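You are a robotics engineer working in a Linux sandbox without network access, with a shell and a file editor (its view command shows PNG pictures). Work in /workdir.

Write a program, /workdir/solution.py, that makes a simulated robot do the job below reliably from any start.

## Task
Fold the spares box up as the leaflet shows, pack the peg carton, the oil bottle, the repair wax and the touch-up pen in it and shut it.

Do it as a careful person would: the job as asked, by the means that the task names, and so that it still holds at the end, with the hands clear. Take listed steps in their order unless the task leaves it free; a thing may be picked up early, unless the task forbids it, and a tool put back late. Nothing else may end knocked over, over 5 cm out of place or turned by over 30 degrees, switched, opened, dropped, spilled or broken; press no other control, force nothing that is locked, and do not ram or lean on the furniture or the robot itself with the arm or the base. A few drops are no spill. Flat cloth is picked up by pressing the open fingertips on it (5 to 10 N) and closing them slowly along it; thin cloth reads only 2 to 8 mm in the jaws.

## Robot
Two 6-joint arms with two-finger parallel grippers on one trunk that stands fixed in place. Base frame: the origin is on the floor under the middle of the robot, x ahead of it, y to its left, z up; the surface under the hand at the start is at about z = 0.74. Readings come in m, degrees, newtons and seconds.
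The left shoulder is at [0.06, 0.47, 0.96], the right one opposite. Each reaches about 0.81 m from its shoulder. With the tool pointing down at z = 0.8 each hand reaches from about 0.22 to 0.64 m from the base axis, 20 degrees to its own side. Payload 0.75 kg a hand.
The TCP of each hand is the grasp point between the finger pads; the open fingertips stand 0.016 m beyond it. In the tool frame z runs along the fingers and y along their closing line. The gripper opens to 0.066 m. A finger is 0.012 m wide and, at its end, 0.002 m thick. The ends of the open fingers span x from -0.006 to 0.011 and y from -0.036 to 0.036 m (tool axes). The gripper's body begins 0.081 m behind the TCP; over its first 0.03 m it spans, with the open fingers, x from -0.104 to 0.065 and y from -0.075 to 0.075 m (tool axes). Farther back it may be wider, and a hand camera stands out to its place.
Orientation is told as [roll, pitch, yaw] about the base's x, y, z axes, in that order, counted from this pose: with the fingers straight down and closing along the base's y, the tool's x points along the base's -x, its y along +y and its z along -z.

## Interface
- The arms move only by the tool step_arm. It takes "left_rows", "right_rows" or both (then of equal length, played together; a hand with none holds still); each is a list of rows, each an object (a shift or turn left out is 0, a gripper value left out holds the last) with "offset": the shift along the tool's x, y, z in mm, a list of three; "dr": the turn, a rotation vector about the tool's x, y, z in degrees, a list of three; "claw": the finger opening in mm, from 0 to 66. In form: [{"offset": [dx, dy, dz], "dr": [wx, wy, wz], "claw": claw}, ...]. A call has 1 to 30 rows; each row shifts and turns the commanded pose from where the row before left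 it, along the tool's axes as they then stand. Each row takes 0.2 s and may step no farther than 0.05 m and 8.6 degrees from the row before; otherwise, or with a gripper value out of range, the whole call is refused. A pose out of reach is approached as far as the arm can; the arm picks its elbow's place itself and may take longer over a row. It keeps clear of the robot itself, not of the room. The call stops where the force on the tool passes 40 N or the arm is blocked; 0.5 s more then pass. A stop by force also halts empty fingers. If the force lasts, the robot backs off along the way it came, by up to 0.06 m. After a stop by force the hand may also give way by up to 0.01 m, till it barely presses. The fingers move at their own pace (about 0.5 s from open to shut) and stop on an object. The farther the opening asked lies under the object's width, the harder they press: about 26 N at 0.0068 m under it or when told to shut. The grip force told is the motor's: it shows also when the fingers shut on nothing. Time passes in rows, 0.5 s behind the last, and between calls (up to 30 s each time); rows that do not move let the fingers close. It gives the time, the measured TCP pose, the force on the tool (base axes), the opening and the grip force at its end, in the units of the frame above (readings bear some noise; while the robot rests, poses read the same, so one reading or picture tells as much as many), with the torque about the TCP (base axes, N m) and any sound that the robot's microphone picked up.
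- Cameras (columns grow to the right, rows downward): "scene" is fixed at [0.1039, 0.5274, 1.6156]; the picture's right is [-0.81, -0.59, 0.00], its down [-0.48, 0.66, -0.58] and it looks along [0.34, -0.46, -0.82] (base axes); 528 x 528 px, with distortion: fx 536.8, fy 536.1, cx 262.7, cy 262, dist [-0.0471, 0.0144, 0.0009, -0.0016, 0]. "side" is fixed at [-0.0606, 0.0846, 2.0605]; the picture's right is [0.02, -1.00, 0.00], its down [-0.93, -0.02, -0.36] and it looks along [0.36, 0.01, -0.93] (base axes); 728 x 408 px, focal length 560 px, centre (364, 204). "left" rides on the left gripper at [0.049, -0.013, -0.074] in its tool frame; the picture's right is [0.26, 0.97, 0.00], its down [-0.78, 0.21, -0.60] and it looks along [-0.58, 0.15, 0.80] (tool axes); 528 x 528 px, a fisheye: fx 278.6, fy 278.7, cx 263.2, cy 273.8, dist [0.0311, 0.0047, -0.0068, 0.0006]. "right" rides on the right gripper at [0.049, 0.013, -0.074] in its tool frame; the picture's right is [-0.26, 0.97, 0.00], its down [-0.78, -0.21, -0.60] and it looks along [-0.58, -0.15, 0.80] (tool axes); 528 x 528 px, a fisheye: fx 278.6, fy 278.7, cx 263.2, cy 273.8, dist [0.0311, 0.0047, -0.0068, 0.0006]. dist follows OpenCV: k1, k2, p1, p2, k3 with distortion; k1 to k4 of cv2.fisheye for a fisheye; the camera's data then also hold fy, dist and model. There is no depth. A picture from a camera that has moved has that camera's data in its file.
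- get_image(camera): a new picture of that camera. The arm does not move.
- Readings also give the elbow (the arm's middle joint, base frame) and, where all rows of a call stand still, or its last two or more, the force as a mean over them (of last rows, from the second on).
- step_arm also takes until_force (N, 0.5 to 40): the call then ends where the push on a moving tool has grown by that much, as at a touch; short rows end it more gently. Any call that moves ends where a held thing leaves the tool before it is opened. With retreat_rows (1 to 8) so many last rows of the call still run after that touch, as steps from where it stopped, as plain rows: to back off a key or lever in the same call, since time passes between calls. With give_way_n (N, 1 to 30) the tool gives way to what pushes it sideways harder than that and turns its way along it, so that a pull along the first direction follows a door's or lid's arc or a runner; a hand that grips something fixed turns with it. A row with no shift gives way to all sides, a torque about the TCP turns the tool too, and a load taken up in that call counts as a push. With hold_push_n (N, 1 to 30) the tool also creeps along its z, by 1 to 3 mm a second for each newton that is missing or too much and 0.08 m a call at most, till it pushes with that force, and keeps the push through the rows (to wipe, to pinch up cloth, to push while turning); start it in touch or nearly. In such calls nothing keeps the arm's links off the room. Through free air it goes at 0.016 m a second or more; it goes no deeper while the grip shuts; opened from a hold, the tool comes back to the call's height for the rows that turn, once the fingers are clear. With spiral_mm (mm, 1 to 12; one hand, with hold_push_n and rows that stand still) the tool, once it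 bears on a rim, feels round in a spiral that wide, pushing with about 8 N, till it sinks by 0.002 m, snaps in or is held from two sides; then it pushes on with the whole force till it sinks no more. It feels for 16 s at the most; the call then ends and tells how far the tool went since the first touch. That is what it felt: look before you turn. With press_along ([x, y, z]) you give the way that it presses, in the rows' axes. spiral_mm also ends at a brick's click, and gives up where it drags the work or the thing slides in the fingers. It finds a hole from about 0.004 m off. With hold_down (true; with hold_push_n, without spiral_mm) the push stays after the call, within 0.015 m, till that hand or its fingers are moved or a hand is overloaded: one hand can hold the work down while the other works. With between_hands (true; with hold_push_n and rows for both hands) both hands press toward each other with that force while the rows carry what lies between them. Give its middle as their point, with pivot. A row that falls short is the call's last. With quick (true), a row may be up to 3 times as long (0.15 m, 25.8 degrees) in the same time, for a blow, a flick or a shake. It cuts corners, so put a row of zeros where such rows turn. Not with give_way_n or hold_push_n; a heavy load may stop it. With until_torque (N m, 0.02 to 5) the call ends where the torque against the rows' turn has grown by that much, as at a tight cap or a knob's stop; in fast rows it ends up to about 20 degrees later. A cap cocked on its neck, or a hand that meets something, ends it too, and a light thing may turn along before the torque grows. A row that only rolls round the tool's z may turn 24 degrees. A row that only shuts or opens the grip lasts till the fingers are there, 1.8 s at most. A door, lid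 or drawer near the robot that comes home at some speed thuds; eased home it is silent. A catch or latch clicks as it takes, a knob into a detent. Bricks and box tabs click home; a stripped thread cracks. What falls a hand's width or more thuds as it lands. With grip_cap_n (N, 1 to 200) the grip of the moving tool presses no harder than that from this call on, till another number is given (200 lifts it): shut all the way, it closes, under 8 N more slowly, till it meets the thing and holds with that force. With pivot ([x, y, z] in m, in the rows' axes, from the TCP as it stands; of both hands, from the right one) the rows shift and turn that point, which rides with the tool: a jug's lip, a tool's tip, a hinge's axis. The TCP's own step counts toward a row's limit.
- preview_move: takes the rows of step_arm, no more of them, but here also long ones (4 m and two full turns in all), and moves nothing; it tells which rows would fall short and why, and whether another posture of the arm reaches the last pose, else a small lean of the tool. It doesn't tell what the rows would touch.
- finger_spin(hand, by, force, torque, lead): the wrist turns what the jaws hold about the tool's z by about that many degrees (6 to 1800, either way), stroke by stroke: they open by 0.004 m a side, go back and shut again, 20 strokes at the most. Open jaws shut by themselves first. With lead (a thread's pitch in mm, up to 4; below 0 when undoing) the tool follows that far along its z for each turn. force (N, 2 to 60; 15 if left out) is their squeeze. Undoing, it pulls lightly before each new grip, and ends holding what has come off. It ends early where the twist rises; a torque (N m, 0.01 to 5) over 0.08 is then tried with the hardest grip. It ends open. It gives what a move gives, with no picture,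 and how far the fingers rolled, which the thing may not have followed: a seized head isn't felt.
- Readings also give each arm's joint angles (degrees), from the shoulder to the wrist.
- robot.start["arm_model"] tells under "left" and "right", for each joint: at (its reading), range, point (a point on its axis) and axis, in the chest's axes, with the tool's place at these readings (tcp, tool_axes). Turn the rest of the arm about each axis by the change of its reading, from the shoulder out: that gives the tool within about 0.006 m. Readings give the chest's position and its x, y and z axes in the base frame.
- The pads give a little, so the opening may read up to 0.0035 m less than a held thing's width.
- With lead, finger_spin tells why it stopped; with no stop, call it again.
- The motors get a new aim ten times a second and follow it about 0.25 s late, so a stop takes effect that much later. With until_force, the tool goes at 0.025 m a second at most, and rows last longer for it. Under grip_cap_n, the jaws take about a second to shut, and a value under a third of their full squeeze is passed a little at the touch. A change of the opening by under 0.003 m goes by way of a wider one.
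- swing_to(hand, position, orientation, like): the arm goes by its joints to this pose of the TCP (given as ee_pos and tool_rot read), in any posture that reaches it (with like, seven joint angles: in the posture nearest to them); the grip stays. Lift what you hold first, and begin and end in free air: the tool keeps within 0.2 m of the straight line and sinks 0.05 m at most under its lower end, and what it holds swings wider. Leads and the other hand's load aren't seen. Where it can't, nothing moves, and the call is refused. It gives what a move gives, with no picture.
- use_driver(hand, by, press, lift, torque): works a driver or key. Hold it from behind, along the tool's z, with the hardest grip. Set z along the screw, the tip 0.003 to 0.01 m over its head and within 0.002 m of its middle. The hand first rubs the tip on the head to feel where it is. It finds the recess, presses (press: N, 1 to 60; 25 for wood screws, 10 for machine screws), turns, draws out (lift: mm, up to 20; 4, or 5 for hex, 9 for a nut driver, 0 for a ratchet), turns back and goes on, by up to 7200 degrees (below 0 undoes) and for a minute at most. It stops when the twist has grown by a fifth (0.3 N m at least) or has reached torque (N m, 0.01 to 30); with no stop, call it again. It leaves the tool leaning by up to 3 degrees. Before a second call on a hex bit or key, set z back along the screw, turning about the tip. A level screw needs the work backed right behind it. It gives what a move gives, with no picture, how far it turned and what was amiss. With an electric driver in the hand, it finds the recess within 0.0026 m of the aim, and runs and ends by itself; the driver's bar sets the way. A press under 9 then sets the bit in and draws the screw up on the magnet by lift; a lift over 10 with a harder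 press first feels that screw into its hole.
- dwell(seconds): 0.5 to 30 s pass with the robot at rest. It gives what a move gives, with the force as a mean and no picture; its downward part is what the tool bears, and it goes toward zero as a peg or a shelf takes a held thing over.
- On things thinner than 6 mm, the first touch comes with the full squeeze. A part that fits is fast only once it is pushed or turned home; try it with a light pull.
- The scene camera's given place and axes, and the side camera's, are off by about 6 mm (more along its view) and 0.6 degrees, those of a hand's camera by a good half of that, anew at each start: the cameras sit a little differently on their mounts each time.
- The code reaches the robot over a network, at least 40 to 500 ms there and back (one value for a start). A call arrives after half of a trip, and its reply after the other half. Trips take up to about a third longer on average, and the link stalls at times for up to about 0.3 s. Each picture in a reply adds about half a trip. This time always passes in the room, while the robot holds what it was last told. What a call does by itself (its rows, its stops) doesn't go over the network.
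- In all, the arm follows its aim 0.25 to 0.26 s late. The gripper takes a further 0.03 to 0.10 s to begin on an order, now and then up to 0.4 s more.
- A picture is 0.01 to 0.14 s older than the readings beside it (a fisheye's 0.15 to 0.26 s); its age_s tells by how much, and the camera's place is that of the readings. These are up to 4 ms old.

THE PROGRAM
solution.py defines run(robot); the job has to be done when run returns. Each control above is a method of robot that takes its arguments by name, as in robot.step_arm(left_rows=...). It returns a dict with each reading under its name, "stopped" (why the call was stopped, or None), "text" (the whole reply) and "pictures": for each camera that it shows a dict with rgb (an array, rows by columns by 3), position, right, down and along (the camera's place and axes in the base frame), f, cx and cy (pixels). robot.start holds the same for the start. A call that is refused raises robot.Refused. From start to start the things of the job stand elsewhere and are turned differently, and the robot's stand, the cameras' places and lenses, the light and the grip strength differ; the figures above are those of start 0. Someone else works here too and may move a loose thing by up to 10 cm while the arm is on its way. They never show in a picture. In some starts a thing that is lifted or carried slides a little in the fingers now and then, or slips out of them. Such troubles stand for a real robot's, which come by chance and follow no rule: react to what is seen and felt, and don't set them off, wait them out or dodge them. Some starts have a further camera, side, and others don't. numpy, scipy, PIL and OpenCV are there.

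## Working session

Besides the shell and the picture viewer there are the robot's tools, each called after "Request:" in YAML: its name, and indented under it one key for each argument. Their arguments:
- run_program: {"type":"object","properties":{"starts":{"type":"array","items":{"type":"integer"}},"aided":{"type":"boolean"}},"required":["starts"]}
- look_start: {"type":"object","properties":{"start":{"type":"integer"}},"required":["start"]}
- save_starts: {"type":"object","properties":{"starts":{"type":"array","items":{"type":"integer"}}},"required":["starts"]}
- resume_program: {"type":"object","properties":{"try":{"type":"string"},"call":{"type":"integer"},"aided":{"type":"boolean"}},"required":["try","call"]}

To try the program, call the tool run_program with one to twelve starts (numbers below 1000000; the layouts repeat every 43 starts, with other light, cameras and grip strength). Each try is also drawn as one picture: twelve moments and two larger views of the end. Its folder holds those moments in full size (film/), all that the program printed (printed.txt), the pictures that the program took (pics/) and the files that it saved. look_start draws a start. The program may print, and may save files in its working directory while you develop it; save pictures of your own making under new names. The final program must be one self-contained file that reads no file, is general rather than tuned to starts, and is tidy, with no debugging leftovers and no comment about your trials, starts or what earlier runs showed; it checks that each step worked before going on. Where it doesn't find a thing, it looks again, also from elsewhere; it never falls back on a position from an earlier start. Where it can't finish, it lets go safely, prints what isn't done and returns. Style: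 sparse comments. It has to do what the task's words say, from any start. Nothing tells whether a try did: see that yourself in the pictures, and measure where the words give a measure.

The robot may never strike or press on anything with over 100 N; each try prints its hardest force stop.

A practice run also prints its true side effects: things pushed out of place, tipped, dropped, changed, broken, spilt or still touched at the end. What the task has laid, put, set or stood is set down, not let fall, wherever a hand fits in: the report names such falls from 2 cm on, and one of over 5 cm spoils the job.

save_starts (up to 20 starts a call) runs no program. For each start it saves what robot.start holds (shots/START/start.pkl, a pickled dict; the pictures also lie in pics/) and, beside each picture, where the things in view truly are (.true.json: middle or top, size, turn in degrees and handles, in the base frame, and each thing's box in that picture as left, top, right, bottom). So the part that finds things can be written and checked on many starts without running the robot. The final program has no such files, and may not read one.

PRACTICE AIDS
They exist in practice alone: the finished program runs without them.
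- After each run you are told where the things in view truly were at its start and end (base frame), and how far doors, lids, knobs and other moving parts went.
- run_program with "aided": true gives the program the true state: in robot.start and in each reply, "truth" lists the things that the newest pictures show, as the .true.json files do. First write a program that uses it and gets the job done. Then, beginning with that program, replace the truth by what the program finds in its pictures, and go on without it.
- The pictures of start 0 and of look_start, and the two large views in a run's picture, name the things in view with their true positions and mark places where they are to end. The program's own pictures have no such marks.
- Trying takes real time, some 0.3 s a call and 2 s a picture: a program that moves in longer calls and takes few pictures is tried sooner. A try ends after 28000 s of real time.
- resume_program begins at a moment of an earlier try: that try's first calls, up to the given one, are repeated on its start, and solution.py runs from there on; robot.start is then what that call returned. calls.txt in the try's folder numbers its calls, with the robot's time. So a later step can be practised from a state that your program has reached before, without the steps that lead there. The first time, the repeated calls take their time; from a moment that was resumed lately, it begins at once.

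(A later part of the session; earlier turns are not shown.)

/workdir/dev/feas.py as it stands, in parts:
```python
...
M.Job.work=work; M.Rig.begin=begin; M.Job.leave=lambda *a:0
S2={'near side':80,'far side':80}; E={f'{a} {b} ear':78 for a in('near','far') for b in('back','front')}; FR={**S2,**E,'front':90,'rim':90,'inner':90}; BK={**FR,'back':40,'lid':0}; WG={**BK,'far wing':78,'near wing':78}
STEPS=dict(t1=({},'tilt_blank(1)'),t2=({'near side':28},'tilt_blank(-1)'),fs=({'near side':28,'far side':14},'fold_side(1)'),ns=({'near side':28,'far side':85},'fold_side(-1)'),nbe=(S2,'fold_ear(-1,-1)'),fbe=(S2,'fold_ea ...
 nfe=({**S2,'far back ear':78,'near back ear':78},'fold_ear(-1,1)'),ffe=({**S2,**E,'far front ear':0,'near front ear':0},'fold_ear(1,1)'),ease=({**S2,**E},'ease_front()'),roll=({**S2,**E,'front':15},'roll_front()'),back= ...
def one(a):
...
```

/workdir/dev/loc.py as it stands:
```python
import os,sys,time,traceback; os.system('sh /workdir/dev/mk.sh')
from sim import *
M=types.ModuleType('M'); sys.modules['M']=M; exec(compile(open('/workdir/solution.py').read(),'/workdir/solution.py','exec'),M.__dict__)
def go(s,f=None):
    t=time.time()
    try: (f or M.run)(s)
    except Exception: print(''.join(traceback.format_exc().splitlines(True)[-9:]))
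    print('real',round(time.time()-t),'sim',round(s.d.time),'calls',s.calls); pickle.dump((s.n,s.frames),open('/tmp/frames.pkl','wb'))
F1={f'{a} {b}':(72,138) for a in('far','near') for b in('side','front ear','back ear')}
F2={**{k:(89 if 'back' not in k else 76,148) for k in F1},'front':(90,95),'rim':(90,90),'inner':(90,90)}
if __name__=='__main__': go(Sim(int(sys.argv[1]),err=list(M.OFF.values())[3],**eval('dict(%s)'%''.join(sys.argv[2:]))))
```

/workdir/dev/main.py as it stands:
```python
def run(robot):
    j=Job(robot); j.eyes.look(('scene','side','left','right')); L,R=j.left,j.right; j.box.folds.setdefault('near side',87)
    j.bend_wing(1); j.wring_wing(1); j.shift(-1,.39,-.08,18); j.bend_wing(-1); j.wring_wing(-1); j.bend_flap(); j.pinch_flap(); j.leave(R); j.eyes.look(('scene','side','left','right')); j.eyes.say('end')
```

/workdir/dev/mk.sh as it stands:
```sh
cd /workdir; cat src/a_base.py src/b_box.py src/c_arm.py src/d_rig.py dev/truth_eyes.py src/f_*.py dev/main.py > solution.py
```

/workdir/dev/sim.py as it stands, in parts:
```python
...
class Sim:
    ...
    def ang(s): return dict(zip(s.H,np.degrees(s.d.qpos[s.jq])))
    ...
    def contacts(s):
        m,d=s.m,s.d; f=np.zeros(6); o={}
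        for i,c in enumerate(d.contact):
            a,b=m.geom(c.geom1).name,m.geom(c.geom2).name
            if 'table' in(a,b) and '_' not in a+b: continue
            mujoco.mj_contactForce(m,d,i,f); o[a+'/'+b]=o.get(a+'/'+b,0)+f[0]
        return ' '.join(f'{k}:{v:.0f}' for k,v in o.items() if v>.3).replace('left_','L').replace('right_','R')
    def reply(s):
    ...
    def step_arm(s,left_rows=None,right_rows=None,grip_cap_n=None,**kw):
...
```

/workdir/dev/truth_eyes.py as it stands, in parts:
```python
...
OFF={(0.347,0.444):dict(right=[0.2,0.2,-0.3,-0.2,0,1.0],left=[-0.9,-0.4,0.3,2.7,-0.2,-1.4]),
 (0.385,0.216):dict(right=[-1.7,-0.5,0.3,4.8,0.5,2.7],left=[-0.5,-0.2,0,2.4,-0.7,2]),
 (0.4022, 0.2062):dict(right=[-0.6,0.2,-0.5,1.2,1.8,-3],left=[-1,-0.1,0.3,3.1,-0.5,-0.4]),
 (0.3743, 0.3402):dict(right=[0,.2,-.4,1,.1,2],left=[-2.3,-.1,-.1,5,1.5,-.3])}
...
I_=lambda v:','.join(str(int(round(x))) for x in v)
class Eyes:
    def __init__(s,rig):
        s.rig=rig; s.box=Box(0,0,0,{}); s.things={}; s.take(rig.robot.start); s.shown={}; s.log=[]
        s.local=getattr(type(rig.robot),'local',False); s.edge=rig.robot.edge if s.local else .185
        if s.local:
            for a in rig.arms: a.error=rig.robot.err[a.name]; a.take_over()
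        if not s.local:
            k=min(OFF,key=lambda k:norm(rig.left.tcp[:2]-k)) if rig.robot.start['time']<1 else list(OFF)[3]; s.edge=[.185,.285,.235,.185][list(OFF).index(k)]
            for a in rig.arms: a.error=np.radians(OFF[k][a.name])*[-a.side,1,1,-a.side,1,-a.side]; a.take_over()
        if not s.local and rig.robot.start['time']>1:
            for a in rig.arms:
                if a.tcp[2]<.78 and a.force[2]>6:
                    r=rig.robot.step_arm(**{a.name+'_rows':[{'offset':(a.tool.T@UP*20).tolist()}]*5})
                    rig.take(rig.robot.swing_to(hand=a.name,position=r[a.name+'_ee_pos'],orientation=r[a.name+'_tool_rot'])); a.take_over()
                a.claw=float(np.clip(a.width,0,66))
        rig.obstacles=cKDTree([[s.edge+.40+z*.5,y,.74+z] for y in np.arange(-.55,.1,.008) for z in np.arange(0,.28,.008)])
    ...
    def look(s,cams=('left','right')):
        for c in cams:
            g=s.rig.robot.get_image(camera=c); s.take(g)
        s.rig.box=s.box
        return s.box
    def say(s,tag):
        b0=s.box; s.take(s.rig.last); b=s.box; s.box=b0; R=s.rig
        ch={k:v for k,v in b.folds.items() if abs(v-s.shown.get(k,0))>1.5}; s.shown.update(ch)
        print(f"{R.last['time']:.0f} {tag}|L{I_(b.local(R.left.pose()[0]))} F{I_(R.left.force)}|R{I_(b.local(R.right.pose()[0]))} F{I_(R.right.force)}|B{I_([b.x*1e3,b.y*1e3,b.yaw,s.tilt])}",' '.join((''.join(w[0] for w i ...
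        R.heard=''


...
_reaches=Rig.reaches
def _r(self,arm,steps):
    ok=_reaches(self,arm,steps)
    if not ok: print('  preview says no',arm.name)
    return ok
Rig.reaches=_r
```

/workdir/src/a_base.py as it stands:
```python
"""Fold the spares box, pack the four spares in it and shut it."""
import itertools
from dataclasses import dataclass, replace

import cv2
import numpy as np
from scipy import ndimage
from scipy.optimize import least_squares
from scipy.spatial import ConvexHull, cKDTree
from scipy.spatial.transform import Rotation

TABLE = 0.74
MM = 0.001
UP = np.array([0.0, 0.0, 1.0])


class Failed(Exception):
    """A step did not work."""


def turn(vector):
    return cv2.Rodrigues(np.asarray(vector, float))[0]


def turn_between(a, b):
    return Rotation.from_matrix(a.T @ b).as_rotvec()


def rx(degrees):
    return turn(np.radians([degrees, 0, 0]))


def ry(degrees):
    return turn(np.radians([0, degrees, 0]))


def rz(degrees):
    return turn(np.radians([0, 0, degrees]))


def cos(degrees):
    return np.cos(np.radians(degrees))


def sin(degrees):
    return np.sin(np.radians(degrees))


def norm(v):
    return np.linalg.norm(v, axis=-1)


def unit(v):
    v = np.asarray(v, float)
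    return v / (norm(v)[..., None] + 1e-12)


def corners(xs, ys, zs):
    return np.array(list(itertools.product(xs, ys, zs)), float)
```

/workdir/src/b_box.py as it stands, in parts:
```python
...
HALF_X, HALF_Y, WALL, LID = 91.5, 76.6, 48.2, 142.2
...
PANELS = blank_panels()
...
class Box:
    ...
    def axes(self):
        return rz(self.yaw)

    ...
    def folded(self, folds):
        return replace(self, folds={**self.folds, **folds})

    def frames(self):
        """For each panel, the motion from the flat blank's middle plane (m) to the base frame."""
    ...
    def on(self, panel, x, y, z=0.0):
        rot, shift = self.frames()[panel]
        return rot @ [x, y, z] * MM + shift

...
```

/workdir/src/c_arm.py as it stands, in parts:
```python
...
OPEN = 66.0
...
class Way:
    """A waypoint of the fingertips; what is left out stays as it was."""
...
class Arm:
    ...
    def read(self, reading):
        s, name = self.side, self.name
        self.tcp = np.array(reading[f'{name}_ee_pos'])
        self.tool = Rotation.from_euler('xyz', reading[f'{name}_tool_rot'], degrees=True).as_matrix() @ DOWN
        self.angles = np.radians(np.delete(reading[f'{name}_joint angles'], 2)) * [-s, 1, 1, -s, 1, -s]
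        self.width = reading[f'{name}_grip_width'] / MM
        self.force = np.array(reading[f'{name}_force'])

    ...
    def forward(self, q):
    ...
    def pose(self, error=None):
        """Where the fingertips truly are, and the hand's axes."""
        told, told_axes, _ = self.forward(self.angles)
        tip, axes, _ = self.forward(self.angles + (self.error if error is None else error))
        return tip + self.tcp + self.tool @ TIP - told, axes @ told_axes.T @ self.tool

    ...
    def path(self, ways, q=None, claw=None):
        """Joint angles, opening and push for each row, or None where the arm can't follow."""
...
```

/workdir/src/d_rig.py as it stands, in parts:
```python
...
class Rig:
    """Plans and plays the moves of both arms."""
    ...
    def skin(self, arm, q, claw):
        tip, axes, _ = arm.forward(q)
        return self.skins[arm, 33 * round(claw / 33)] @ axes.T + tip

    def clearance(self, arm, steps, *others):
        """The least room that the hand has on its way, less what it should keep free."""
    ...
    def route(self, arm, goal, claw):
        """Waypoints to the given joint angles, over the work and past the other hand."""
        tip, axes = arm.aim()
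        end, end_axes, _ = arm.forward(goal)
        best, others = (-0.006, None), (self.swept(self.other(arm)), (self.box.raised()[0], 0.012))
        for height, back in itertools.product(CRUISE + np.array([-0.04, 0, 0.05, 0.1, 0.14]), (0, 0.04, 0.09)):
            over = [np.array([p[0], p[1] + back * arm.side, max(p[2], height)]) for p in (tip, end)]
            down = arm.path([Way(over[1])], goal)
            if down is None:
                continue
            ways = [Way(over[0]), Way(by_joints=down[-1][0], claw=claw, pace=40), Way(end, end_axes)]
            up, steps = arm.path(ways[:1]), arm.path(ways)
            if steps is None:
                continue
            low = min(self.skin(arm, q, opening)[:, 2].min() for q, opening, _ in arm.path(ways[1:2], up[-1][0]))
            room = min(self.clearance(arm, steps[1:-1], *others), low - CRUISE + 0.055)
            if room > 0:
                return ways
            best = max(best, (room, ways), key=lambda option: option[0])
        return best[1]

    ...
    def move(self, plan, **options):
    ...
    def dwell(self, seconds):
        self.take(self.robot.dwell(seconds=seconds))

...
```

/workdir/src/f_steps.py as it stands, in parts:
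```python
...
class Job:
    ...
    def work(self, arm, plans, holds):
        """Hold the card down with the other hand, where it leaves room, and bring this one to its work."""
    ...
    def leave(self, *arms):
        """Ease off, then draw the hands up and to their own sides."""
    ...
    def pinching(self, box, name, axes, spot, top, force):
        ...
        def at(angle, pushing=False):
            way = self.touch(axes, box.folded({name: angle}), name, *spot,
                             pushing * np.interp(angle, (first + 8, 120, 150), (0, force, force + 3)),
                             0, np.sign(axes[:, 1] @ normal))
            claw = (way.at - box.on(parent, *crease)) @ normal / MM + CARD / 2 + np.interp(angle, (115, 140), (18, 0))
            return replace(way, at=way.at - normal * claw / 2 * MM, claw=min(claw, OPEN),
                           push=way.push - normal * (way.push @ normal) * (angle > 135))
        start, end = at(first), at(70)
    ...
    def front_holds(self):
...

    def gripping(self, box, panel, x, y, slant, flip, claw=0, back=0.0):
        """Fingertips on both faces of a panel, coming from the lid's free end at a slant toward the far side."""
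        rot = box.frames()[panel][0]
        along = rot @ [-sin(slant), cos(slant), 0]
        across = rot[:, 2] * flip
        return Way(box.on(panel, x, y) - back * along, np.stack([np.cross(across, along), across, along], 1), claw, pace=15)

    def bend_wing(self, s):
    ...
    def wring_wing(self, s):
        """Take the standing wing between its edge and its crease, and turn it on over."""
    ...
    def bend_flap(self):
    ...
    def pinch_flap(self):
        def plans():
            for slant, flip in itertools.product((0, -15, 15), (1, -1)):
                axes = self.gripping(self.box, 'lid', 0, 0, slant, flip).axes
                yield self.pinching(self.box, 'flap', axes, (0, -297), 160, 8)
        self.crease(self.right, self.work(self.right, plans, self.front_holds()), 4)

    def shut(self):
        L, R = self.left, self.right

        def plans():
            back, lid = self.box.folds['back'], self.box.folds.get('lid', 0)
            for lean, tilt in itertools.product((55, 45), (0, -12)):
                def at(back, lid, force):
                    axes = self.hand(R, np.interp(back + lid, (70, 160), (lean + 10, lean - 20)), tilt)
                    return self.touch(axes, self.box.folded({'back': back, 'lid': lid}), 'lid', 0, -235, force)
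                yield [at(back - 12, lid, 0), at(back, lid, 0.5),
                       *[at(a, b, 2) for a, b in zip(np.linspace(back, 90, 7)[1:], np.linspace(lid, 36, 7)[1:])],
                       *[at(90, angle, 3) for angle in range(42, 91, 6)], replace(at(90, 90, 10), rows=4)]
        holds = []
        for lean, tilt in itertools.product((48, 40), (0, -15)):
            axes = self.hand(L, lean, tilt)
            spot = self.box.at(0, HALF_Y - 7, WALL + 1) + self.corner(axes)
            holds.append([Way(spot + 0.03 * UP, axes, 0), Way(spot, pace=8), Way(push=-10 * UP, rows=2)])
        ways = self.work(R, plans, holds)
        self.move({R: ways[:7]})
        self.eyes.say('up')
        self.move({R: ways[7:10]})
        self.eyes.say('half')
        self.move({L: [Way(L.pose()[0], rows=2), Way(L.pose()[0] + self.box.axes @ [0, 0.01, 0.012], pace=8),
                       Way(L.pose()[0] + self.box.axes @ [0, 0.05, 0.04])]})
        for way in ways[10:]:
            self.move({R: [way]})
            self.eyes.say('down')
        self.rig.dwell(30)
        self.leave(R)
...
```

```bash
cd /workdir; sed -i 's/push=way.push - normal \* (way.push @ normal) \* (angle > 135))/push=way.push - normal * (way.push @ normal) * (90 < angle < 135))/; s/np.interp(angle, (115, 140), (18, 0))/np.interp(angle, (80, 120, 140), (32, 18, 0))/' src/f_steps.py; cat > /tmp/t2.py <<'E'
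import sys; sys.path.insert(0,'/workdir/dev')
from loc import *
s=Sim(16,err=list(M.OFF.values())[3],box=(.39,-.085,15),folds={**F2,'back':(39,80),'far back ear':(92,165),'near back ear':(92,165),'far wing':(90,165),'near wing':(90,165),'flap':(52,97)})
run=s.run
def r2(T,q0=None):
    run(T,q0); c=s.contacts()
    if 'Rf' in c and T<1: print(round(s.d.time,1),[round(s.ang()[k]) for k in('back','lid','flap')],round(s.reply()['right_grip_width']*1e3,1),[x for x in c.replace('far ','far').split() if 'R' in x])
s.run=r2
def f(r):
    j=M.Job(r); j.eyes.look(); j.pinch_flap()
go(s,f)
E
python3 /tmp/t2.py | awk 'NR%2==0||/\|/'
```

```text
18.4 [39, 1, 63] 62.5 ['flap/Rf1:5']
18.8 [38, 1, 79] 58.2 ['flap/Rf1:9']
19.2 [37, 1, 93] 49.8 ['flap/Rf1:13']
19.6 [34, 1, 106] 31.6 ['flap/Rf1:15']
20.0 [30, 2, 112] 21.0 ['lid/Rf2:12', 'flap/Rf1:17']
20.4 [28, 2, 116] 17.0 ['lid/Rf2:14', 'flap/Rf1:21']
21.3 [28, 2, 115] 15.7 ['lid/Rf2:9', 'flap/Rf1:18']
25 over 13.2 13.1|L4,74,5 F-2,3,16|R1,-245,96 F1,-8,7|B390,-84,15,0 front90 rim90 inner91 back28 flap94 fs89 ffe90 fbe90 fw89 ns89 nfe90 nbe90 nw89  
25.5 [32, 0, 93] 40.4 ['flap/Rf1:9']
25.9 [36, 0, 87] 40.5 ['flap/Rf1:7']
26.3 [40, 1, 74] 56.3 ['flap/Rf1:2']
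28 creased|L4,74,5 F-2,2,16|R-1,-282,151 F0,0,-1|B390,-84,15,0 back41 flap66  
real 2 sim 29 calls 6
```

```bash
cd /workdir; sed -i "s/axes, (0, -297), 160, 8)/axes, (0, -301), 168, 11)/" src/f_steps.py; python3 /tmp/t2.py | awk 'NR%2==0||/\|/'
```

```text
18.2 [39, 1, 62] 64.8 ['flap/Rf1:4']
18.6 [38, 1, 82] 64.3 ['flap/Rf1:8']
19.0 [37, 3, 100] 56.2 ['flap/Rf1:12']
19.4 [35, 5, 120] 39.3 ['flap/Rf1:12']
19.8 [30, 3, 128] 23.4 ['lid/Rf2:9', 'flap/Rf1:14']
20.2 [27, 3, 144] 15.3 ['lid/Rf2:18', 'flap/Rf1:18']
20.6 [27, 3, 147] 14.5 ['lid/Rf2:15', 'flap/Rf1:19']
25 over 10.0 13.7|L4,74,5 F-1,2,16|R0,-233,88 F2,-2,5|B390,-85,15,0 front90 rim90 inner91 back26 lid2 flap144 fs89 ffe90 fbe90 fw89 ns89 nfe90 nbe90 nw89  
25.7 [31, 0, 112] 43.7 ['flap/Rf1:5']
26.1 [38, 1, 103] 60.3 ['flap/Rf1:3']
28 creased|L4,74,5 F-1,2,16|R0,-281,153 F0,0,-1|B390,-85,15,0 back39 flap85  
```

```bash
cd /workdir; sed -i 's/j.pinch_flap();/j.pinch_flap(); j.pinch_flap();/' dev/main.py; sed -i 's/j.pinch_flap()/j.pinch_flap(); j.pinch_flap()/' /tmp/t2.py; python3 /tmp/t2.py | grep '|'; tail -3 solution.py
```

```text
25 over 10.0 13.7|L4,74,5 F-1,2,16|R0,-233,88 F2,-2,5|B390,-85,15,0 front90 rim90 inner91 back26 lid2 flap144 fs89 ffe90 fbe90 fw89 ns89 nfe90 nbe90 nw89  
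28 creased|L4,74,5 F-1,2,16|R0,-281,153 F0,0,-1|B390,-85,15,0 back39 flap85  
39 over 10.0 12.8|L4,74,5 F-1,0,15|R-1,-217,92 F1,1,3|B390,-85,15,0 back30 flap161  
42 creased|L4,74,5 F-1,0,15|R0,-273,162 F0,0,-1|B391,-85,15,0 back38 lid0 flap94  
def run(robot):
    j=Job(robot); j.eyes.look(('scene','side','left','right')); L,R=j.left,j.right; j.box.folds.setdefault('near side',87)
    j.bend_wing(1); j.wring_wing(1); j.shift(-1,.39,-.08,18); j.bend_wing(-1); j.wring_wing(-1); j.bend_flap(); j.pinch_flap(); j.pinch_flap(); j.leave(R); j.eyes.look(('scene','side','left','right')); j.eyes.say('end')
```

Request:
resume_program:
  try: "036_start16"
  call: 200
  aided: true

```text
start 16: the program crashed; ended at 587 s after 46 calls; force stops 0; side effects: spares is still touched; spares front is still touched; spares inner is still touched; picture: runs/038_start16/film.png
truly, at the start (base frame, m): spares box middle [0.39, -0.015, 0.741], turned 166.0 degrees; peg carton middle [0.272, 0.236, 0.753], turned 25.0 degrees; spares box inside top [0.39, -0.017, 0.743], turned 166.0 degrees; oil bottle middle [0.418, 0.223, 0.753], turned -143.0 degrees; repair wax middle [0.542, 0.26, 0.751], turned 44.0 degrees; touch-up pen middle [0.552, 0.176, 0.748], turned 179.0 degrees; screw-in leg middle [0.35, 0.325, 0.789], turned -90.0 degrees; screw-in leg middle [0.35, 0.412, 0.789], turned -90.0 degrees; screw-in leg middle [0.26, 0.325, 0.789], turned -90.0 degrees; screw-in leg middle [0.26, 0.412, 0.789], turned -90.0 degrees; orange locking pin middle [0.44, 0.365, 0.759], turned -90.0 degrees; orange locking pin middle [0.44, 0.415, 0.759], turned -90.0 degrees; orange locking pin middle [0.49, 0.365, 0.759], turned -90.0 degrees; orange locking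 pin middle [0.49, 0.415, 0.759], turned -90.0 degrees; spares box right back ear middle [0.254, -0.084, 0.741], turned to 0.0 degrees (shut 90.0, open 0.0); spares box right side middle [0.278, 0.013, 0.741], turned to 0.0 degrees (shut 90.0, open 0.0)
truly, at the end (base frame, m): spares box middle [0.394, -0.085, 0.741], turned -163.0 degrees; peg carton middle [0.272, 0.236, 0.753], turned 25.0 degrees; spares box inside top [0.394, -0.087, 0.743], turned -163.0 degrees; oil bottle middle [0.418, 0.223, 0.753], turned -143.0 degrees; repair wax middle [0.542, 0.26, 0.751], turned 44.0 degrees; touch-up pen middle [0.552, 0.176, 0.748], turned 179.0 degrees; spares box front wall middle [0.371, -0.012, 0.766], turned to 90.1 degrees (shut 90.0, open 0.0); spares box inner wall middle [0.373, -0.018, 0.766], turned to 91.8 degrees (shut 90.0, open 0.0); spares box wall top middle [0.372, -0.016, 0.79], turned to 88.9 degrees (shut 90.0, open 0.0); spares box right lid wing middle [0.343, -0.282, 0.817], turned to 1.0 degrees (shut 90.0, open 0.0); spares box left side middle [0.481, -0.059, 0.766], turned to 91.4 degrees (shut 90.0, open 0.0); spares box right back ear middle [0.353, -0.173, 0.765], turned to 92.8 degrees (shut 90.0, open 0.0); spares box right side middle [0.307, -0.112, 0.766], turned to 91.6 degrees (shut 90.0, open 0.0); spares box lid middle [0.443, -0.249, 0.815], turned to -0.7 degrees (shut 90.0, open 0.0); spares box left back ear middle [0.476, -0.136, 0.765], turned to 91.5 degrees (shut 90.0, open 0.0); spares box back wall middle [0.421, -0.177, 0.756], turned to 38.2 degrees (shut 90.0, open 0.0)
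truly, parts that move: spares box right back ear turns from 90 (shut) to 0 (open) degrees: 0 at the start, 0 to 92.9 on the way, 92.8 at the end; spares box right side turns from 90 (shut) to 0 (open) degrees: 0 at the start, 0 to 91.6 on the way, 91.6 at the end; spares box lid turns from 90 (shut) to 0 (open) degrees: -0.4 at the start, -3.2 to 8.3 on the way, -0.7 at the end; spares box back wall turns from 90 (shut) to 0 (open) degrees: 39.4 at the start, 34.6 to 39.5 on the way, 38.2 at the end; spares box left lid wing turns from 90 (shut) to 0 (open) degrees: 1.1 at the start, 1.1 to 165.4 on the way, 97.1 at the end; spares box left back ear turns from 90 (shut) to 0 (open) degrees: 91.6 at the start, 91.5 to 91.6 on the way, 91.5 at the end; spares box lid flap turns from 90 (shut) to 0 (open) degrees: 0.2 at the start, -4.2 to 0.2 on the way, -1.3 at the end; spares box right lid wing turns from 90 (shut) to 0 (open) degrees: 1 at the start, 1 to 1 on the way, 1 at the end
  preview says no right
  preview says no right
528 over 0.0 1.7|L4,73,5 F-1,-1,16|R77,-183,117 F1,1,-2|B372,-107,-3,1 lid-3 back40 fw124 fbe92 flap-4 nbe93 fs92 ns90 rim90 front90 inner91 nfe90  
533 creased|L4,73,5 F1,0,15|R100,-205,153 F0,0,0|B372,-107,-3,0 fw72 flap-1  
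553 over 31.0 36.7|L5,73,5 F0,-1,14|R63,-180,87 F2,2,1|B371,-108,-3,0 lid8 back35 fw165  
557 creased|L5,73,5 F1,-1,15|R86,-211,135 F1,0,0|B372,-108,-2,0 lid0 back40 fw97  
572 shift|L13,88,109 F0,-1,0|R-92,-4,89 F0,0,0|B394,-86,17,0 ns92  
  preview says no right
  preview says no right
  preview says no right
  preview says no right
  preview says no right
  preview says no right
why 0 [ 0.342 -0.338  0.858] unreach8 oth181@89% obs143@68% plat31@7% tab87@5% bend42@31%
why 1 [ 0.346 -0.338  0.859] unreach8 oth182@92% obs148@68% plat46@12% tab91@5% bend51@31%
why 2 [ 0.349 -0.338  0.86 ] unreach8 oth182@89% obs152@68% plat59@7% tab94@10% bend57@31%
why 3 [ 0.342 -0.338  0.858] unreach8 oth181@90% obs162@70% plat31@7% tab87@5% bend42@34%
why 4 [ 0.346 -0.338  0.859] unreach8 oth182@90% obs163@70% plat46@12% tab91@5% bend51@34%
why 5 [ 0.349 -0.338  0.86 ] unreach8 oth182@92% obs164@70% plat59@18% tab94@10% bend57@34%
Traceback (most recent call last):
  File "solution.py", line 881, in run
    j.bend_wing(1); j.wring_wing(1); j.shift(-1,.39,-.08,18); j.bend_wing(-1); j.wring_wing(-1); j.bend_flap(); j.pinch_flap(); j.pinch_flap(); j.leave(R); j.eyes.look(('scene','side','left','right')); j.eyes.say('end')
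                                                              ~~~~~~~~~~~^^^^
  File "solution.py", line 806, in bend_wing
    self.crease(R, self.work(R, plans, self.front_holds()), 4)
                   ~~~~~~~~~^^^^^^^^^^^^^^^^^^^^^^^^^^^^^^
  File "solution.py", line 581, in work
    return rig.begin(arm, list(plans()))
           ~~~~~~~~~^^^^^^^^^^^^^^^^^^^^
  File "solution.py", line 496, in _why
    try: return _choose(self,arm,plans,*a,**k)
                ~~~~~~~^^^^^^^^^^^^^^^^^^^^^^^
  File "solution.py", line 415, in begin
    raise Failed(f'the {arm.name} hand has no free way')
<run_path>.Failed: the right hand has no free way
```

```bash
cd /workdir; python3 - <<'E'
p='dev/truth_eyes.py'; s=open(p).read()
a=s.index("def _r(self"); 
s=s[:a]+'''def _r(self,arm,steps):
    rb=self.robot
    class P:
        def preview_move(_,**k):
            r=rb.preview_move(**k)
            if 'fall short' in r['text']:
                import re; n=int(re.search(r'row (\\d+)',r['text']).group(1)); S=steps[::-(len(steps)//30+1)][::-1]; q=S[n-1][0]
                print('  PREVIEW',r['text'][:5],r['text'][27:170],'of',len(S),'q',I_(np.degrees(q)),'tip',arm.forward(q)[0])
            return r
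    self.robot=P()
    try: return _reaches(self,arm,steps)
    finally: self.robot=rb
Rig.reaches=_r
'''
open(p,'w').write(s)
E
sed -i 's/j.bend_wing(1); j.wring_wing(1); j.shift(-1,.39,-.08,18); //' dev/main.py; sed -i "s/setdefault('near side',87)/setdefault('far wing',97)/" dev/main.py; sh dev/mk.sh; grep " 57[0-9]\.. s" runs/038_start16/calls.txt
```

```text
232 572.3 s step_arm
233 572.5 s get_image
234 573.0 s get_image
235 576.2 s step_arm
236 576.4 s preview_move
237 578.8 s step_arm
```

Request:
resume_program:
  try: "038_start16"
  call: 234
  aided: true

```text
start 16: the program ran to its end; ended at 705 s after 56 calls; force stops 0; side effects: spares is still touched; spares front is still touched; spares inner is still touched; picture: runs/039_start16/film.png
truly, at the start (base frame, m): spares box middle [0.39, -0.015, 0.741], turned 166.0 degrees; peg carton middle [0.272, 0.236, 0.753], turned 25.0 degrees; spares box inside top [0.39, -0.017, 0.743], turned 166.0 degrees; oil bottle middle [0.418, 0.223, 0.753], turned -143.0 degrees; repair wax middle [0.542, 0.26, 0.751], turned 44.0 degrees; touch-up pen middle [0.552, 0.176, 0.748], turned 179.0 degrees; screw-in leg middle [0.35, 0.325, 0.789], turned -90.0 degrees; screw-in leg middle [0.35, 0.412, 0.789], turned -90.0 degrees; screw-in leg middle [0.26, 0.325, 0.789], turned -90.0 degrees; screw-in leg middle [0.26, 0.412, 0.789], turned -90.0 degrees; orange locking pin middle [0.44, 0.365, 0.759], turned -90.0 degrees; orange locking pin middle [0.44, 0.415, 0.759], turned -90.0 degrees; orange locking pin middle [0.49, 0.365, 0.759], turned -90.0 degrees; orange locking pin middle [0.49, 0.415, 0.759], turned -90.0 degrees; spares box right back ear middle [0.254,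 -0.084, 0.741], turned to 0.0 degrees (shut 90.0, open 0.0); spares box right side middle [0.278, 0.013, 0.741], turned to 0.0 degrees (shut 90.0, open 0.0)
truly, at the end (base frame, m): spares box middle [0.39, -0.09, 0.742], turned -165.0 degrees; peg carton middle [0.272, 0.236, 0.753], turned 25.0 degrees; spares box inside top [0.391, -0.091, 0.743], turned -165.0 degrees; oil bottle middle [0.418, 0.223, 0.753], turned -143.0 degrees; repair wax middle [0.542, 0.26, 0.751], turned 44.0 degrees; touch-up pen middle [0.552, 0.176, 0.748], turned 179.0 degrees; spares box front wall middle [0.37, -0.016, 0.766], turned to 89.5 degrees (shut 90.0, open 0.0); spares box inner wall middle [0.372, -0.022, 0.766], turned to 91.6 degrees (shut 90.0, open 0.0); spares box wall top middle [0.371, -0.019, 0.79], turned to 89.0 degrees (shut 90.0, open 0.0); spares box right front ear middle [0.311, -0.035, 0.765], turned to 89.6 degrees (shut 90.0, open 0.0); spares box lid flap middle [0.454, -0.323, 0.854], turned to 68.4 degrees (shut 90.0, open 0.0); spares box left side middle [0.478, -0.066, 0.766], turned to 91.2 degrees (shut 90.0, open 0.0); spares box right side middle [0.302, -0.114, 0.766], turned to 91.4 degrees (shut 90.0, open 0.0); spares box right back ear middle [0.347, -0.176, 0.765], turned to 92.6 degrees (shut 90.0, open 0.0); spares box left back ear middle [0.471, -0.143, 0.765], turned to 91.4 degrees (shut 90.0, open 0.0); spares box lid middle [0.438, -0.264, 0.801], turned to -3.7 degrees (shut 90.0, open 0.0)
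truly, parts that move: spares box right back ear turns from 90 (shut) to 0 (open) degrees: 0 at the start, 0 to 92.9 on the way, 92.6 at the end; spares box right side turns from 90 (shut) to 0 (open) degrees: 0 at the start, 0 to 91.6 on the way, 91.4 at the end; spares box lid turns from 90 (shut) to 0 (open) degrees: -0.4 at the start, -3.8 to 8.3 on the way, -3.7 at the end; spares box back wall turns from 90 (shut) to 0 (open) degrees: 39.4 at the start, 36.2 to 39.5 on the way, 36.4 at the end; spares box left lid wing turns from 90 (shut) to 0 (open) degrees: 1.1 at the start, 1.1 to 165.4 on the way, 96.9 at the end; spares box left back ear turns from 90 (shut) to 0 (open) degrees: 91.6 at the start, 91.4 to 91.6 on the way, 91.4 at the end; spares box lid flap turns from 90 (shut) to 0 (open) degrees: 0.2 at the start, -18.9 to 122.8 on the way, 68.4 at the end; spares box right lid wing turns from 90 (shut) to 0 (open) degrees: 1 at the start, 1 to 170 on the way, 99.2 at the end
  PREVIEW right : row 6, 7, 8, 9, 10, 11, 12, 13, 14, 15, 16 (row 6: the arm can't take that pose from this posture; short by 0.02 m and 10.0 degrees; another  of 25 q -9,-1,129,-49,-8,-84 tip [ 0.529 -0.523  0.962]
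  PREVIEW right : row 5, 6, 7, 8, 9, 10, 11, 12, 13, 14, 15 (row 5: the arm can't take that pose from this posture; short by 0.019 m and 8.0 degrees; another p of 24 q -6,7,129,-44,-6,-91 tip [ 0.523 -0.507  0.888]
612 over 0.0 1.9|L2,73,4 F2,0,13|R-67,-191,110 F1,-1,-1|B393,-87,16,1 rim89 ns92 front90 inner92 nbe93 back38 fs91 nw136 fbe91 lid-3 fw97 flap-19  
616 creased|L2,73,4 F-1,0,12|R-90,-216,149 F1,0,1|B393,-87,16,0 nw79 flap-8  
632 over 31.0 37.6|L3,73,4 F1,-1,12|R-63,-186,85 F2,2,-1|B392,-87,16,0 back36 nw170 lid1  
637 creased|L3,73,4 F1,-1,13|R-90,-214,134 F-1,1,0|B392,-87,16,0 back38 nw99  
662 over 0.0 1.7|L3,73,4 F0,0,13|R0,-245,86 F-1,0,1|B392,-87,16,0 flap103  
666 creased|L3,73,4 F0,-1,13|R-1,-222,175 F1,0,0|B392,-87,16,0 flap58 ffe90 nfe90  
681 over 10.0 32.7|L2,73,4 F2,-3,12|R-5,-204,83 F-2,5,-1|B391,-89,15,1 lid-2 flap123  
684 creased|L2,73,4 F1,-1,12|R6,-275,157 F0,0,-1|B391,-89,15,0 flap68  
696 over 10.0 28.1|L3,73,5 F3,-3,9|R-9,-204,81 F0,5,1|B390,-90,15,2 lid-4 flap78  
699 creased|L3,73,4 F0,-2,13|R0,-279,152 F-2,0,0|B390,-90,15,0 flap68  
703 end|L3,73,4 F1,-3,12|R-22,-274,171 F1,0,-1|B390,-90,15,0
```

```bash
cd /workdir
python3 - <<'E'
p='src/f_steps.py'; s=open(p).read()
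a=s.index("    def gripping(self"); b=s.index("    def shut(self")
s=s[:a]+'''    def gripping(self, box, name, beyond, along, slant, flip, claw=0, back=0.0):
        """Fingertips on both faces of a wing or the flap, coming from the lid's free end at a slant."""
        _, crease, out, _ = PANELS[name]
        rot = box.frames()[name][0]
        toward, across = rot @ [-sin(slant) * (out[0] or 1), cos(slant), 0], rot[:, 2] * flip
        spot = box.on(name, crease[0] + out[0] * beyond, along if out[0] else crease[1] - beyond)
        return Way(spot - back * toward, np.stack([np.cross(across, toward), across, toward], 1), claw, pace=15)

    def approaches(self, name):
        s = PANELS[name][2][0]
        return list(itertools.product((24, 17, 11), (s,)) if s else itertools.product((0, -15, 15), (1, -1)))

    def bend(self, name):
        def plans():
            rest, back = self.box.folds.get(name, 0), self.box.folds['back']
            for top, approach in itertools.product((140, 128, 116), self.approaches(name)):
                def at(angle, *more):
                    dip = np.interp(angle, (55, top), (0, 22)) * (name == 'flap')
                    box = self.box.folded({name: angle, 'back': back - dip})
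                    return self.gripping(box, name, 11 if name == 'flap' else 22, -235, *approach, *more)
                yield [at(rest, 44, 0.04), at(rest, 44), replace(at(rest), rows=5),
                       *[at(angle) for angle in np.linspace(rest, top, 16)],
                       at(100), at(75), replace(at(75, 24), rows=3), at(75, 24, 0.04)]
        self.crease(self.right, self.work(self.right, plans, self.front_holds()), 4)

    def wring(self, name):
        """Take a standing panel between its edge and its crease, and turn it on over."""
        def plans():
            first = self.box.folds[name] - 10
            for slant, flip in self.approaches(name):
                def at(angle, *more):
                    box = self.box.folded({name: angle - 90})
                    way = self.gripping(box, name, -15 if name == 'flap' else -12, -215, slant, flip, *more)
                    return replace(way, at=way.at + way.axes[:, 1] * flip * 0.019)
                yield [at(first, OPEN, 0.05), at(first, OPEN), replace(at(first, 31), rows=3),
                       *[at(angle, 31) for angle in np.linspace(first, 155, 15)],
                       at(135, 31), replace(at(135, OPEN), rows=3), at(115, OPEN), at(115, OPEN, 0.055)]
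        self.crease(self.right, self.work(self.right, plans, self.front_holds()), 10 if name == 'flap' else 3)

'''+s[b:]
open(p,'w').write(s)
p='src/d_rig.py'; s=open(p).read()
a=s.index("            down = arm.path([Way(over[1])], goal)"); b=s.index("            room = min(self.clearance(arm, steps[1:-1]")
s=s[:a]+'''            up, down = arm.path([Way(over[0])]), arm.path([Way(over[1])], goal)
            if up is None or down is None:
                continue
            first, last = up[-1][0], down[-1][0]
            # The wrist passes its stretched pose with the other joints at rest.
            flip = [np.r_[(first + last)[:4] / 2, np.sign(q[4]) * 0.35, (first + last)[5] / 2] for q in (first, last)]
            across = [Way(by_joints=q, claw=claw, pace=40) for q in flip * int(first[4] * last[4] < 0) + [last]]
            ways = [Way(over[0]), *across, Way(end, end_axes)]
            steps = arm.path(ways)
            if steps is None:
                continue
            low = min(self.skin(arm, q, opening)[:, 2].min() for q, opening, _ in arm.path(across, first))
'''+s[b:]
open(p,'w').write(s)
p='dev/feas.py'; s=open(p).read()
s=s.replace("'bend_wing(1)'","\"bend('far wing')\"").replace("'bend_wing(-1)'","\"bend('near wing')\"").replace("'wring_wing(1)'","\"wring('far wing')\"").replace("'wring_wing(-1)'","\"wring('near wing')\"").replace("'bend_flap()'","\"bend('flap')\"").replace("'flap':55},'pinch_flap()'","'flap':72},\"wring('flap')\"")
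open(p,'w').write(s)
E
cd dev; python3 feas.py "bf cf shut" "(.375,.40)" "(-.06,-.12)" "(0,15)"; sed -i "s/j.pinch_flap(); j.pinch_flap()/j.bend('flap'); j.wring('flap'); j.shut()/; s/,'flap':(52,97)//; s/(90,165)/(97,175)/g" /tmp/t2.py; python3 /tmp/t2.py | grep '|\|SIM\|Fail'
```

```text
(0.375, -0.06, 0) bf:5(2,4) cf:16(0,0) shut:7(0,0)
(0.375, -0.06, 15) bf:5(2,4) cf:16(0,0) shut:6(0,0)
(0.375, -0.12, 0) bf:5(2,4) cf:16(0,0) shut:7(0,0)
(0.375, -0.12, 15) bf:5(2,4) cf:16(0,0) shut:2(0,0)
(0.4, -0.06, 0) bf:5(2,4) cf:16(0,0) shut:7(0,0)
(0.4, -0.06, 15) bf:5(2,4) cf:16(0,0) shut:7(0,0)
(0.4, -0.12, 0) bf:16(4,0) cf:16(0,0) shut:7(0,0)
(0.4, -0.12, 15) bf:H cf:H shut:4(0,0)
30 over 0.0 2.0|L4,74,5 F0,0,15|R0,-254,59 F0,-1,4|B391,-86,15,0 front90 rim90 inner91 back18 lid-2 flap135 fs89 ffe90 fbe90 fw95 ns89 nfe90 nbe90 nw95  
34 creased|L4,74,5 F0,0,14|R0,-223,150 F0,0,-1|B391,-86,15,0 back35 flap75  
56 over 31.0 36.1|L4,74,5 F0,0,15|R0,-221,92 F0,-1,3|B391,-86,15,0 back32 lid1 flap135  
60 creased|L4,74,5 F0,0,15|R-1,-240,151 F0,0,-1|B391,-86,15,0 back35 flap93  
83 up|L0,67,54 F-1,2,12|R0,-14,141 F0,-2,2|B391,-86,15,4 back82 lid44 flap89  
84 half|L0,66,54 F-1,2,11|R0,12,117 F0,-2,3|B391,-86,15,4 back86 lid59  
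88 down|L1,101,93 F2,-4,-3|R0,5,109 F0,-2,4|B387,-71,15,0 lid62  
89 down|L1,101,93 F2,-3,-2|R0,11,100 F0,-1,4|B387,-71,15,0 lid67  
91 down|L1,101,93 F2,-3,-2|R0,16,90 F0,0,5|B387,-71,15,0 lid72  
92 down|L1,101,93 F2,-3,-2|R-1,19,81 F-2,-3,8|B387,-71,15,0 lid76  
93 down|L-1,99,93 F1,-2,-2|R0,19,81 F-8,-10,20|B388,-69,15,0 back88  
94 down|L-4,97,93 F1,-2,-2|R1,19,81 F-11,-15,30|B390,-66,15,0   
96 down|L-4,97,93 F1,-2,-1|R2,19,81 F-10,-14,36|B390,-65,15,0   
130 shut|L-9,69,93 F0,0,0|R-24,-156,110 F2,2,-2|B386,-38,13,0 back48 lid43 flap87  
```

```bash
cd /workdir; python3 - <<'E'
p='src/f_steps.py'; s=open(p).read()
a=s.index("        self.move({R: ways[7:10]})")
s=s[:a]+'''        for way in ways[7:14]:
            self.move({R: [way]})
            self.eyes.say('down')
            if R.force[2] > 14:
                break
        self.eyes.look()
        self.move({L: [Way(L.pose()[0], rows=2), Way(L.pose()[0] + self.box.axes @ [0, 0.01, 0.012], pace=8),
                       Way(L.pose()[0] + self.box.axes @ [0, 0.05, 0.04])]})
        for way in ways[14:]:
            if R.force[2] > 14:
                break
            self.move({R: [way]})
            self.eyes.say('down')
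        self.rig.dwell(20)
        self.leave(R)
        self.eyes.look()
        self.eyes.say('shut')
        self.rig.dwell(20)
        self.eyes.look()
        self.eyes.say('later')
'''
s=s.replace("spot = self.box.at(0, HALF_Y - 7, WALL + 1)","spot = self.box.at(0, HALF_Y - 4, WALL + 3)")
open(p,'w').write(s)
p='dev/truth_eyes.py'; s=open(p).read()
s=s.replace('''                    r=rig.robot.step_arm(**{a.name+'_rows':[{'offset':(a.tool.T@UP*20).tolist()}]*5})''','''                    r=rig.robot.step_arm(**{a.name+'_rows':[{'claw':30}]*4*int(a.width>3)+[{'offset':(a.tool.T@UP*20).tolist()}]*5})''')
open(p,'w').write(s)
E
python3 /tmp/t2.py | grep '|\|SIM\|Fail' | tail -n +5
cat > dev/main.py <<'E'


def run(robot):
    j=Job(robot); j.eyes.look(('scene','side','left','right')); L,R=j.left,j.right; j.box.folds.setdefault('far wing',97); j.box.folds.setdefault('near wing',97)
    j.bend('flap'); j.wring('flap'); j.leave(L,R); j.eyes.look(('scene','side','left','right')); j.shut(); j.leave(L); j.eyes.look(('scene','side','left','right'))
E
sh dev/mk.sh;  grep " 63[5-9]\.. s" runs/039_start16/calls.txt
```

```text
83 up|L0,70,55 F-1,1,11|R0,-15,139 F0,-3,1|B391,-86,15,2 back88 lid37 flap89  
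84 down|L1,70,55 F-1,1,11|R0,-5,132 F0,-3,2|B391,-86,15,2 back90 lid41  
85 down|L1,70,55 F-1,1,11|R0,4,124 F0,-3,2|B391,-86,15,2 lid47  
87 down|L1,70,55 F-1,1,11|R0,10,115 F0,-3,3|B391,-86,15,2 lid53  
88 down|L0,70,55 F0,1,11|R0,16,106 F0,-3,3|B391,-86,15,2 lid60  
89 down|L1,70,55 F0,1,11|R0,19,97 F-2,-6,6|B391,-86,15,1 lid64  
90 down|L1,69,55 F0,2,11|R1,18,96 F-8,-14,17|B393,-84,16,0   
95 down|L-1,111,94 F2,-4,-3|R2,23,82 F-6,-10,20|B393,-76,16,0 lid73  
118 shut|L-5,88,95 F0,0,0|R-27,-138,110 F2,2,-2|B387,-53,14,0 back50 lid41  
139 later|L-5,88,95 F0,0,0|R-28,-138,110 F0,0,0|B387,-53,14,0 back47 lid38  
260 636.9 s step_arm
261 637.2 s get_image
262 637.6 s get_image
263 638.5 s preview_move
```

```bash
cd /workdir; sed -i 's/ways\[7:14\]/ways[7:10]/; s/ways\[14:\]/ways[10:]/' src/f_steps.py; sh dev/mk.sh; grep -n "ways\[1[04]:\]" solution.py
```

```text
865:        for way in ways[10:]:
```

Request:
resume_program:
  try: "039_start16"
  call: 262
  aided: true

```text
start 16: the program crashed; ended at 643 s after 6 calls; force stops 0; side effects: spares front is still touched; picture: runs/040_start16/film.png
truly, at the start (base frame, m): spares box middle [0.39, -0.015, 0.741], turned 166.0 degrees; peg carton middle [0.272, 0.236, 0.753], turned 25.0 degrees; spares box inside top [0.39, -0.017, 0.743], turned 166.0 degrees; oil bottle middle [0.418, 0.223, 0.753], turned -143.0 degrees; repair wax middle [0.542, 0.26, 0.751], turned 44.0 degrees; touch-up pen middle [0.552, 0.176, 0.748], turned 179.0 degrees; screw-in leg middle [0.35, 0.325, 0.789], turned -90.0 degrees; screw-in leg middle [0.35, 0.412, 0.789], turned -90.0 degrees; screw-in leg middle [0.26, 0.325, 0.789], turned -90.0 degrees; screw-in leg middle [0.26, 0.412, 0.789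], turned -90.0 degrees; orange locking pin middle [0.44, 0.365, 0.759], turned -90.0 degrees; orange locking pin middle [0.44, 0.415, 0.759], turned -90.0 degrees; orange locking pin middle [0.49, 0.365, 0.759], turned -90.0 degrees; orange locking pin middle [0.49, 0.415, 0.759], turned -90.0 degrees; spares box right back ear middle [0.254, -0.084, 0.741], turned to 0.0 degrees (shut 90.0, open 0.0); spares box right side middle [0.278, 0.013, 0.741], turned to 0.0 degrees (shut 90.0, open 0.0)
truly, at the end (base frame, m): spares box middle [0.382, -0.062, 0.751], turned -163.0 degrees; peg carton middle [0.272, 0.236, 0.753], turned 25.0 degrees; spares box inside top [0.382, -0.063, 0.752], turned -163.0 degrees; oil bottle middle [0.418, 0.223, 0.753], turned -143.0 degrees; repair wax middle [0.542, 0.26, 0.751], turned 44.0 degrees; touch-up pen middle [0.552, 0.176, 0.748], turned 179.0 degrees; spares box wall top middle [0.362, 0.002, 0.808], turned to 88.1 degrees (shut 90.0, open 0.0); spares box inner wall middle [0.362, 0.002, 0.784], turned to 91.1 degrees (shut 90.0, open 0.0); spares box front wall middle [0.36, 0.008, 0.785], turned to 89.4 degrees (shut 90.0, open 0.0); spares box right lid wing middle [0.353, -0.252, 0.818], turned to 99.2 degrees (shut 90.0, open 0.0); spares box lid flap middle [0.459, -0.31, 0.844], turned to -7.6 degrees (shut 90.0, open 0.0); spares box left side middle [0.47, -0.038, 0.775], turned to 91.3 degrees (shut 90.0, open 0.0); spares box right side middle [0.296, -0.091, 0.775], turned to 91.5 degrees (shut 90.0, open 0.0); spares box lid middle [0.435, -0.233, 0.801], turned to -1.0 degrees (shut 90.0, open 0.0); spares box right back ear middle [0.343, -0.152, 0.765], turned to 92.6 degrees (shut 90.0, open 0.0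); spares box left back ear middle [0.465, -0.114, 0.765], turned to 91.4 degrees (shut 90.0, open 0.0)
truly, parts that move: spares box right back ear turns from 90 (shut) to 0 (open) degrees: 0 at the start, 0 to 92.8 on the way, 92.6 at the end; spares box right side turns from 90 (shut) to 0 (open) degrees: 0 at the start, 0 to 91.6 on the way, 91.5 at the end; spares box wall top turns from 90 (shut) to 0 (open) degrees: 88.9 at the start, 88.1 to 89.1 on the way, 88.1 at the end; spares box front wall turns from 90 (shut) to 0 (open) degrees: 89.4 at the start, 89.4 to 90.3 on the way, 89.4 at the end; spares box inner wall turns from 90 (shut) to 0 (open) degrees: 90.3 at the start, 90.3 to 91.6 on the way, 91.1 at the end; spares box back wall turns from 90 (shut) to 0 (open) degrees: 38.2 at the start, 36.2 to 38.4 on the way, 36.2 at the end; spares box left side turns from 90 (shut) to 0 (open) degrees: 91.4 at the start, 91.3 to 91.4 on the way, 91.3 at the end; spares box right lid wing turns from 90 (shut) to 0 (open) degrees: 1 at the start, 1 to 170 on the way, 99.2 at the end
Traceback (most recent call last):
  File "solution.py", line 881, in run
    j.bend('flap'); j.wring('flap'); j.leave(L,R); j.eyes.look(('scene','side','left','right')); j.shut(); j.leave(L); j.eyes.look(('scene','side','left','right'))
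    ~~~~~~^^^^^^^^
  File "solution.py", line 821, in bend
    self.crease(self.right, self.work(self.right, plans, self.front_holds()), 4)
                            ~~~~~~~~~^^^^^^^^^^^^^^^^^^^^^^^^^^^^^^^^^^^^^^^
  File "solution.py", line 579, in work
    for own, _, steps in itertools.islice(rig.options(arm, plans()), 6):
                         ~~~~~~~~~~~~~~~~^^^^^^^^^^^^^^^^^^^^^^^^^^^^^^
  File "solution.py", line 359, in options
    for index, ways in enumerate(plans):
                       ~~~~~~~~~^^^^^^^
  File "solution.py", line 812, in plans
    rest, back = self.box.folds.get(name, 0), self.box.folds['back']
                                              ~~~~~~~~~~~~~~^^^^^^^^
KeyError: 'back'
```

```bash
cd /workdir; python3 - <<'E'
p='dev/truth_eyes.py'; s=open(p).read()
s=s.replace("[{'claw':30}]*4*int(a.width>3)","[{'claw':66}]*4*int(a.width>3)")
open(p,'w').write(s)
E
sed -i "s/j.box.folds.setdefault('far wing',97);/j.box.folds.update({k:v for k,v in {'far wing':97,'back':37,'front':90,'rim':90,'inner':90,'far side':90,'near side':90,'far back ear':92,'near back ear':92}.items() if k not in j.box.folds});/" dev/main.py; sh dev/mk.sh
```

```text
(no output)
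```

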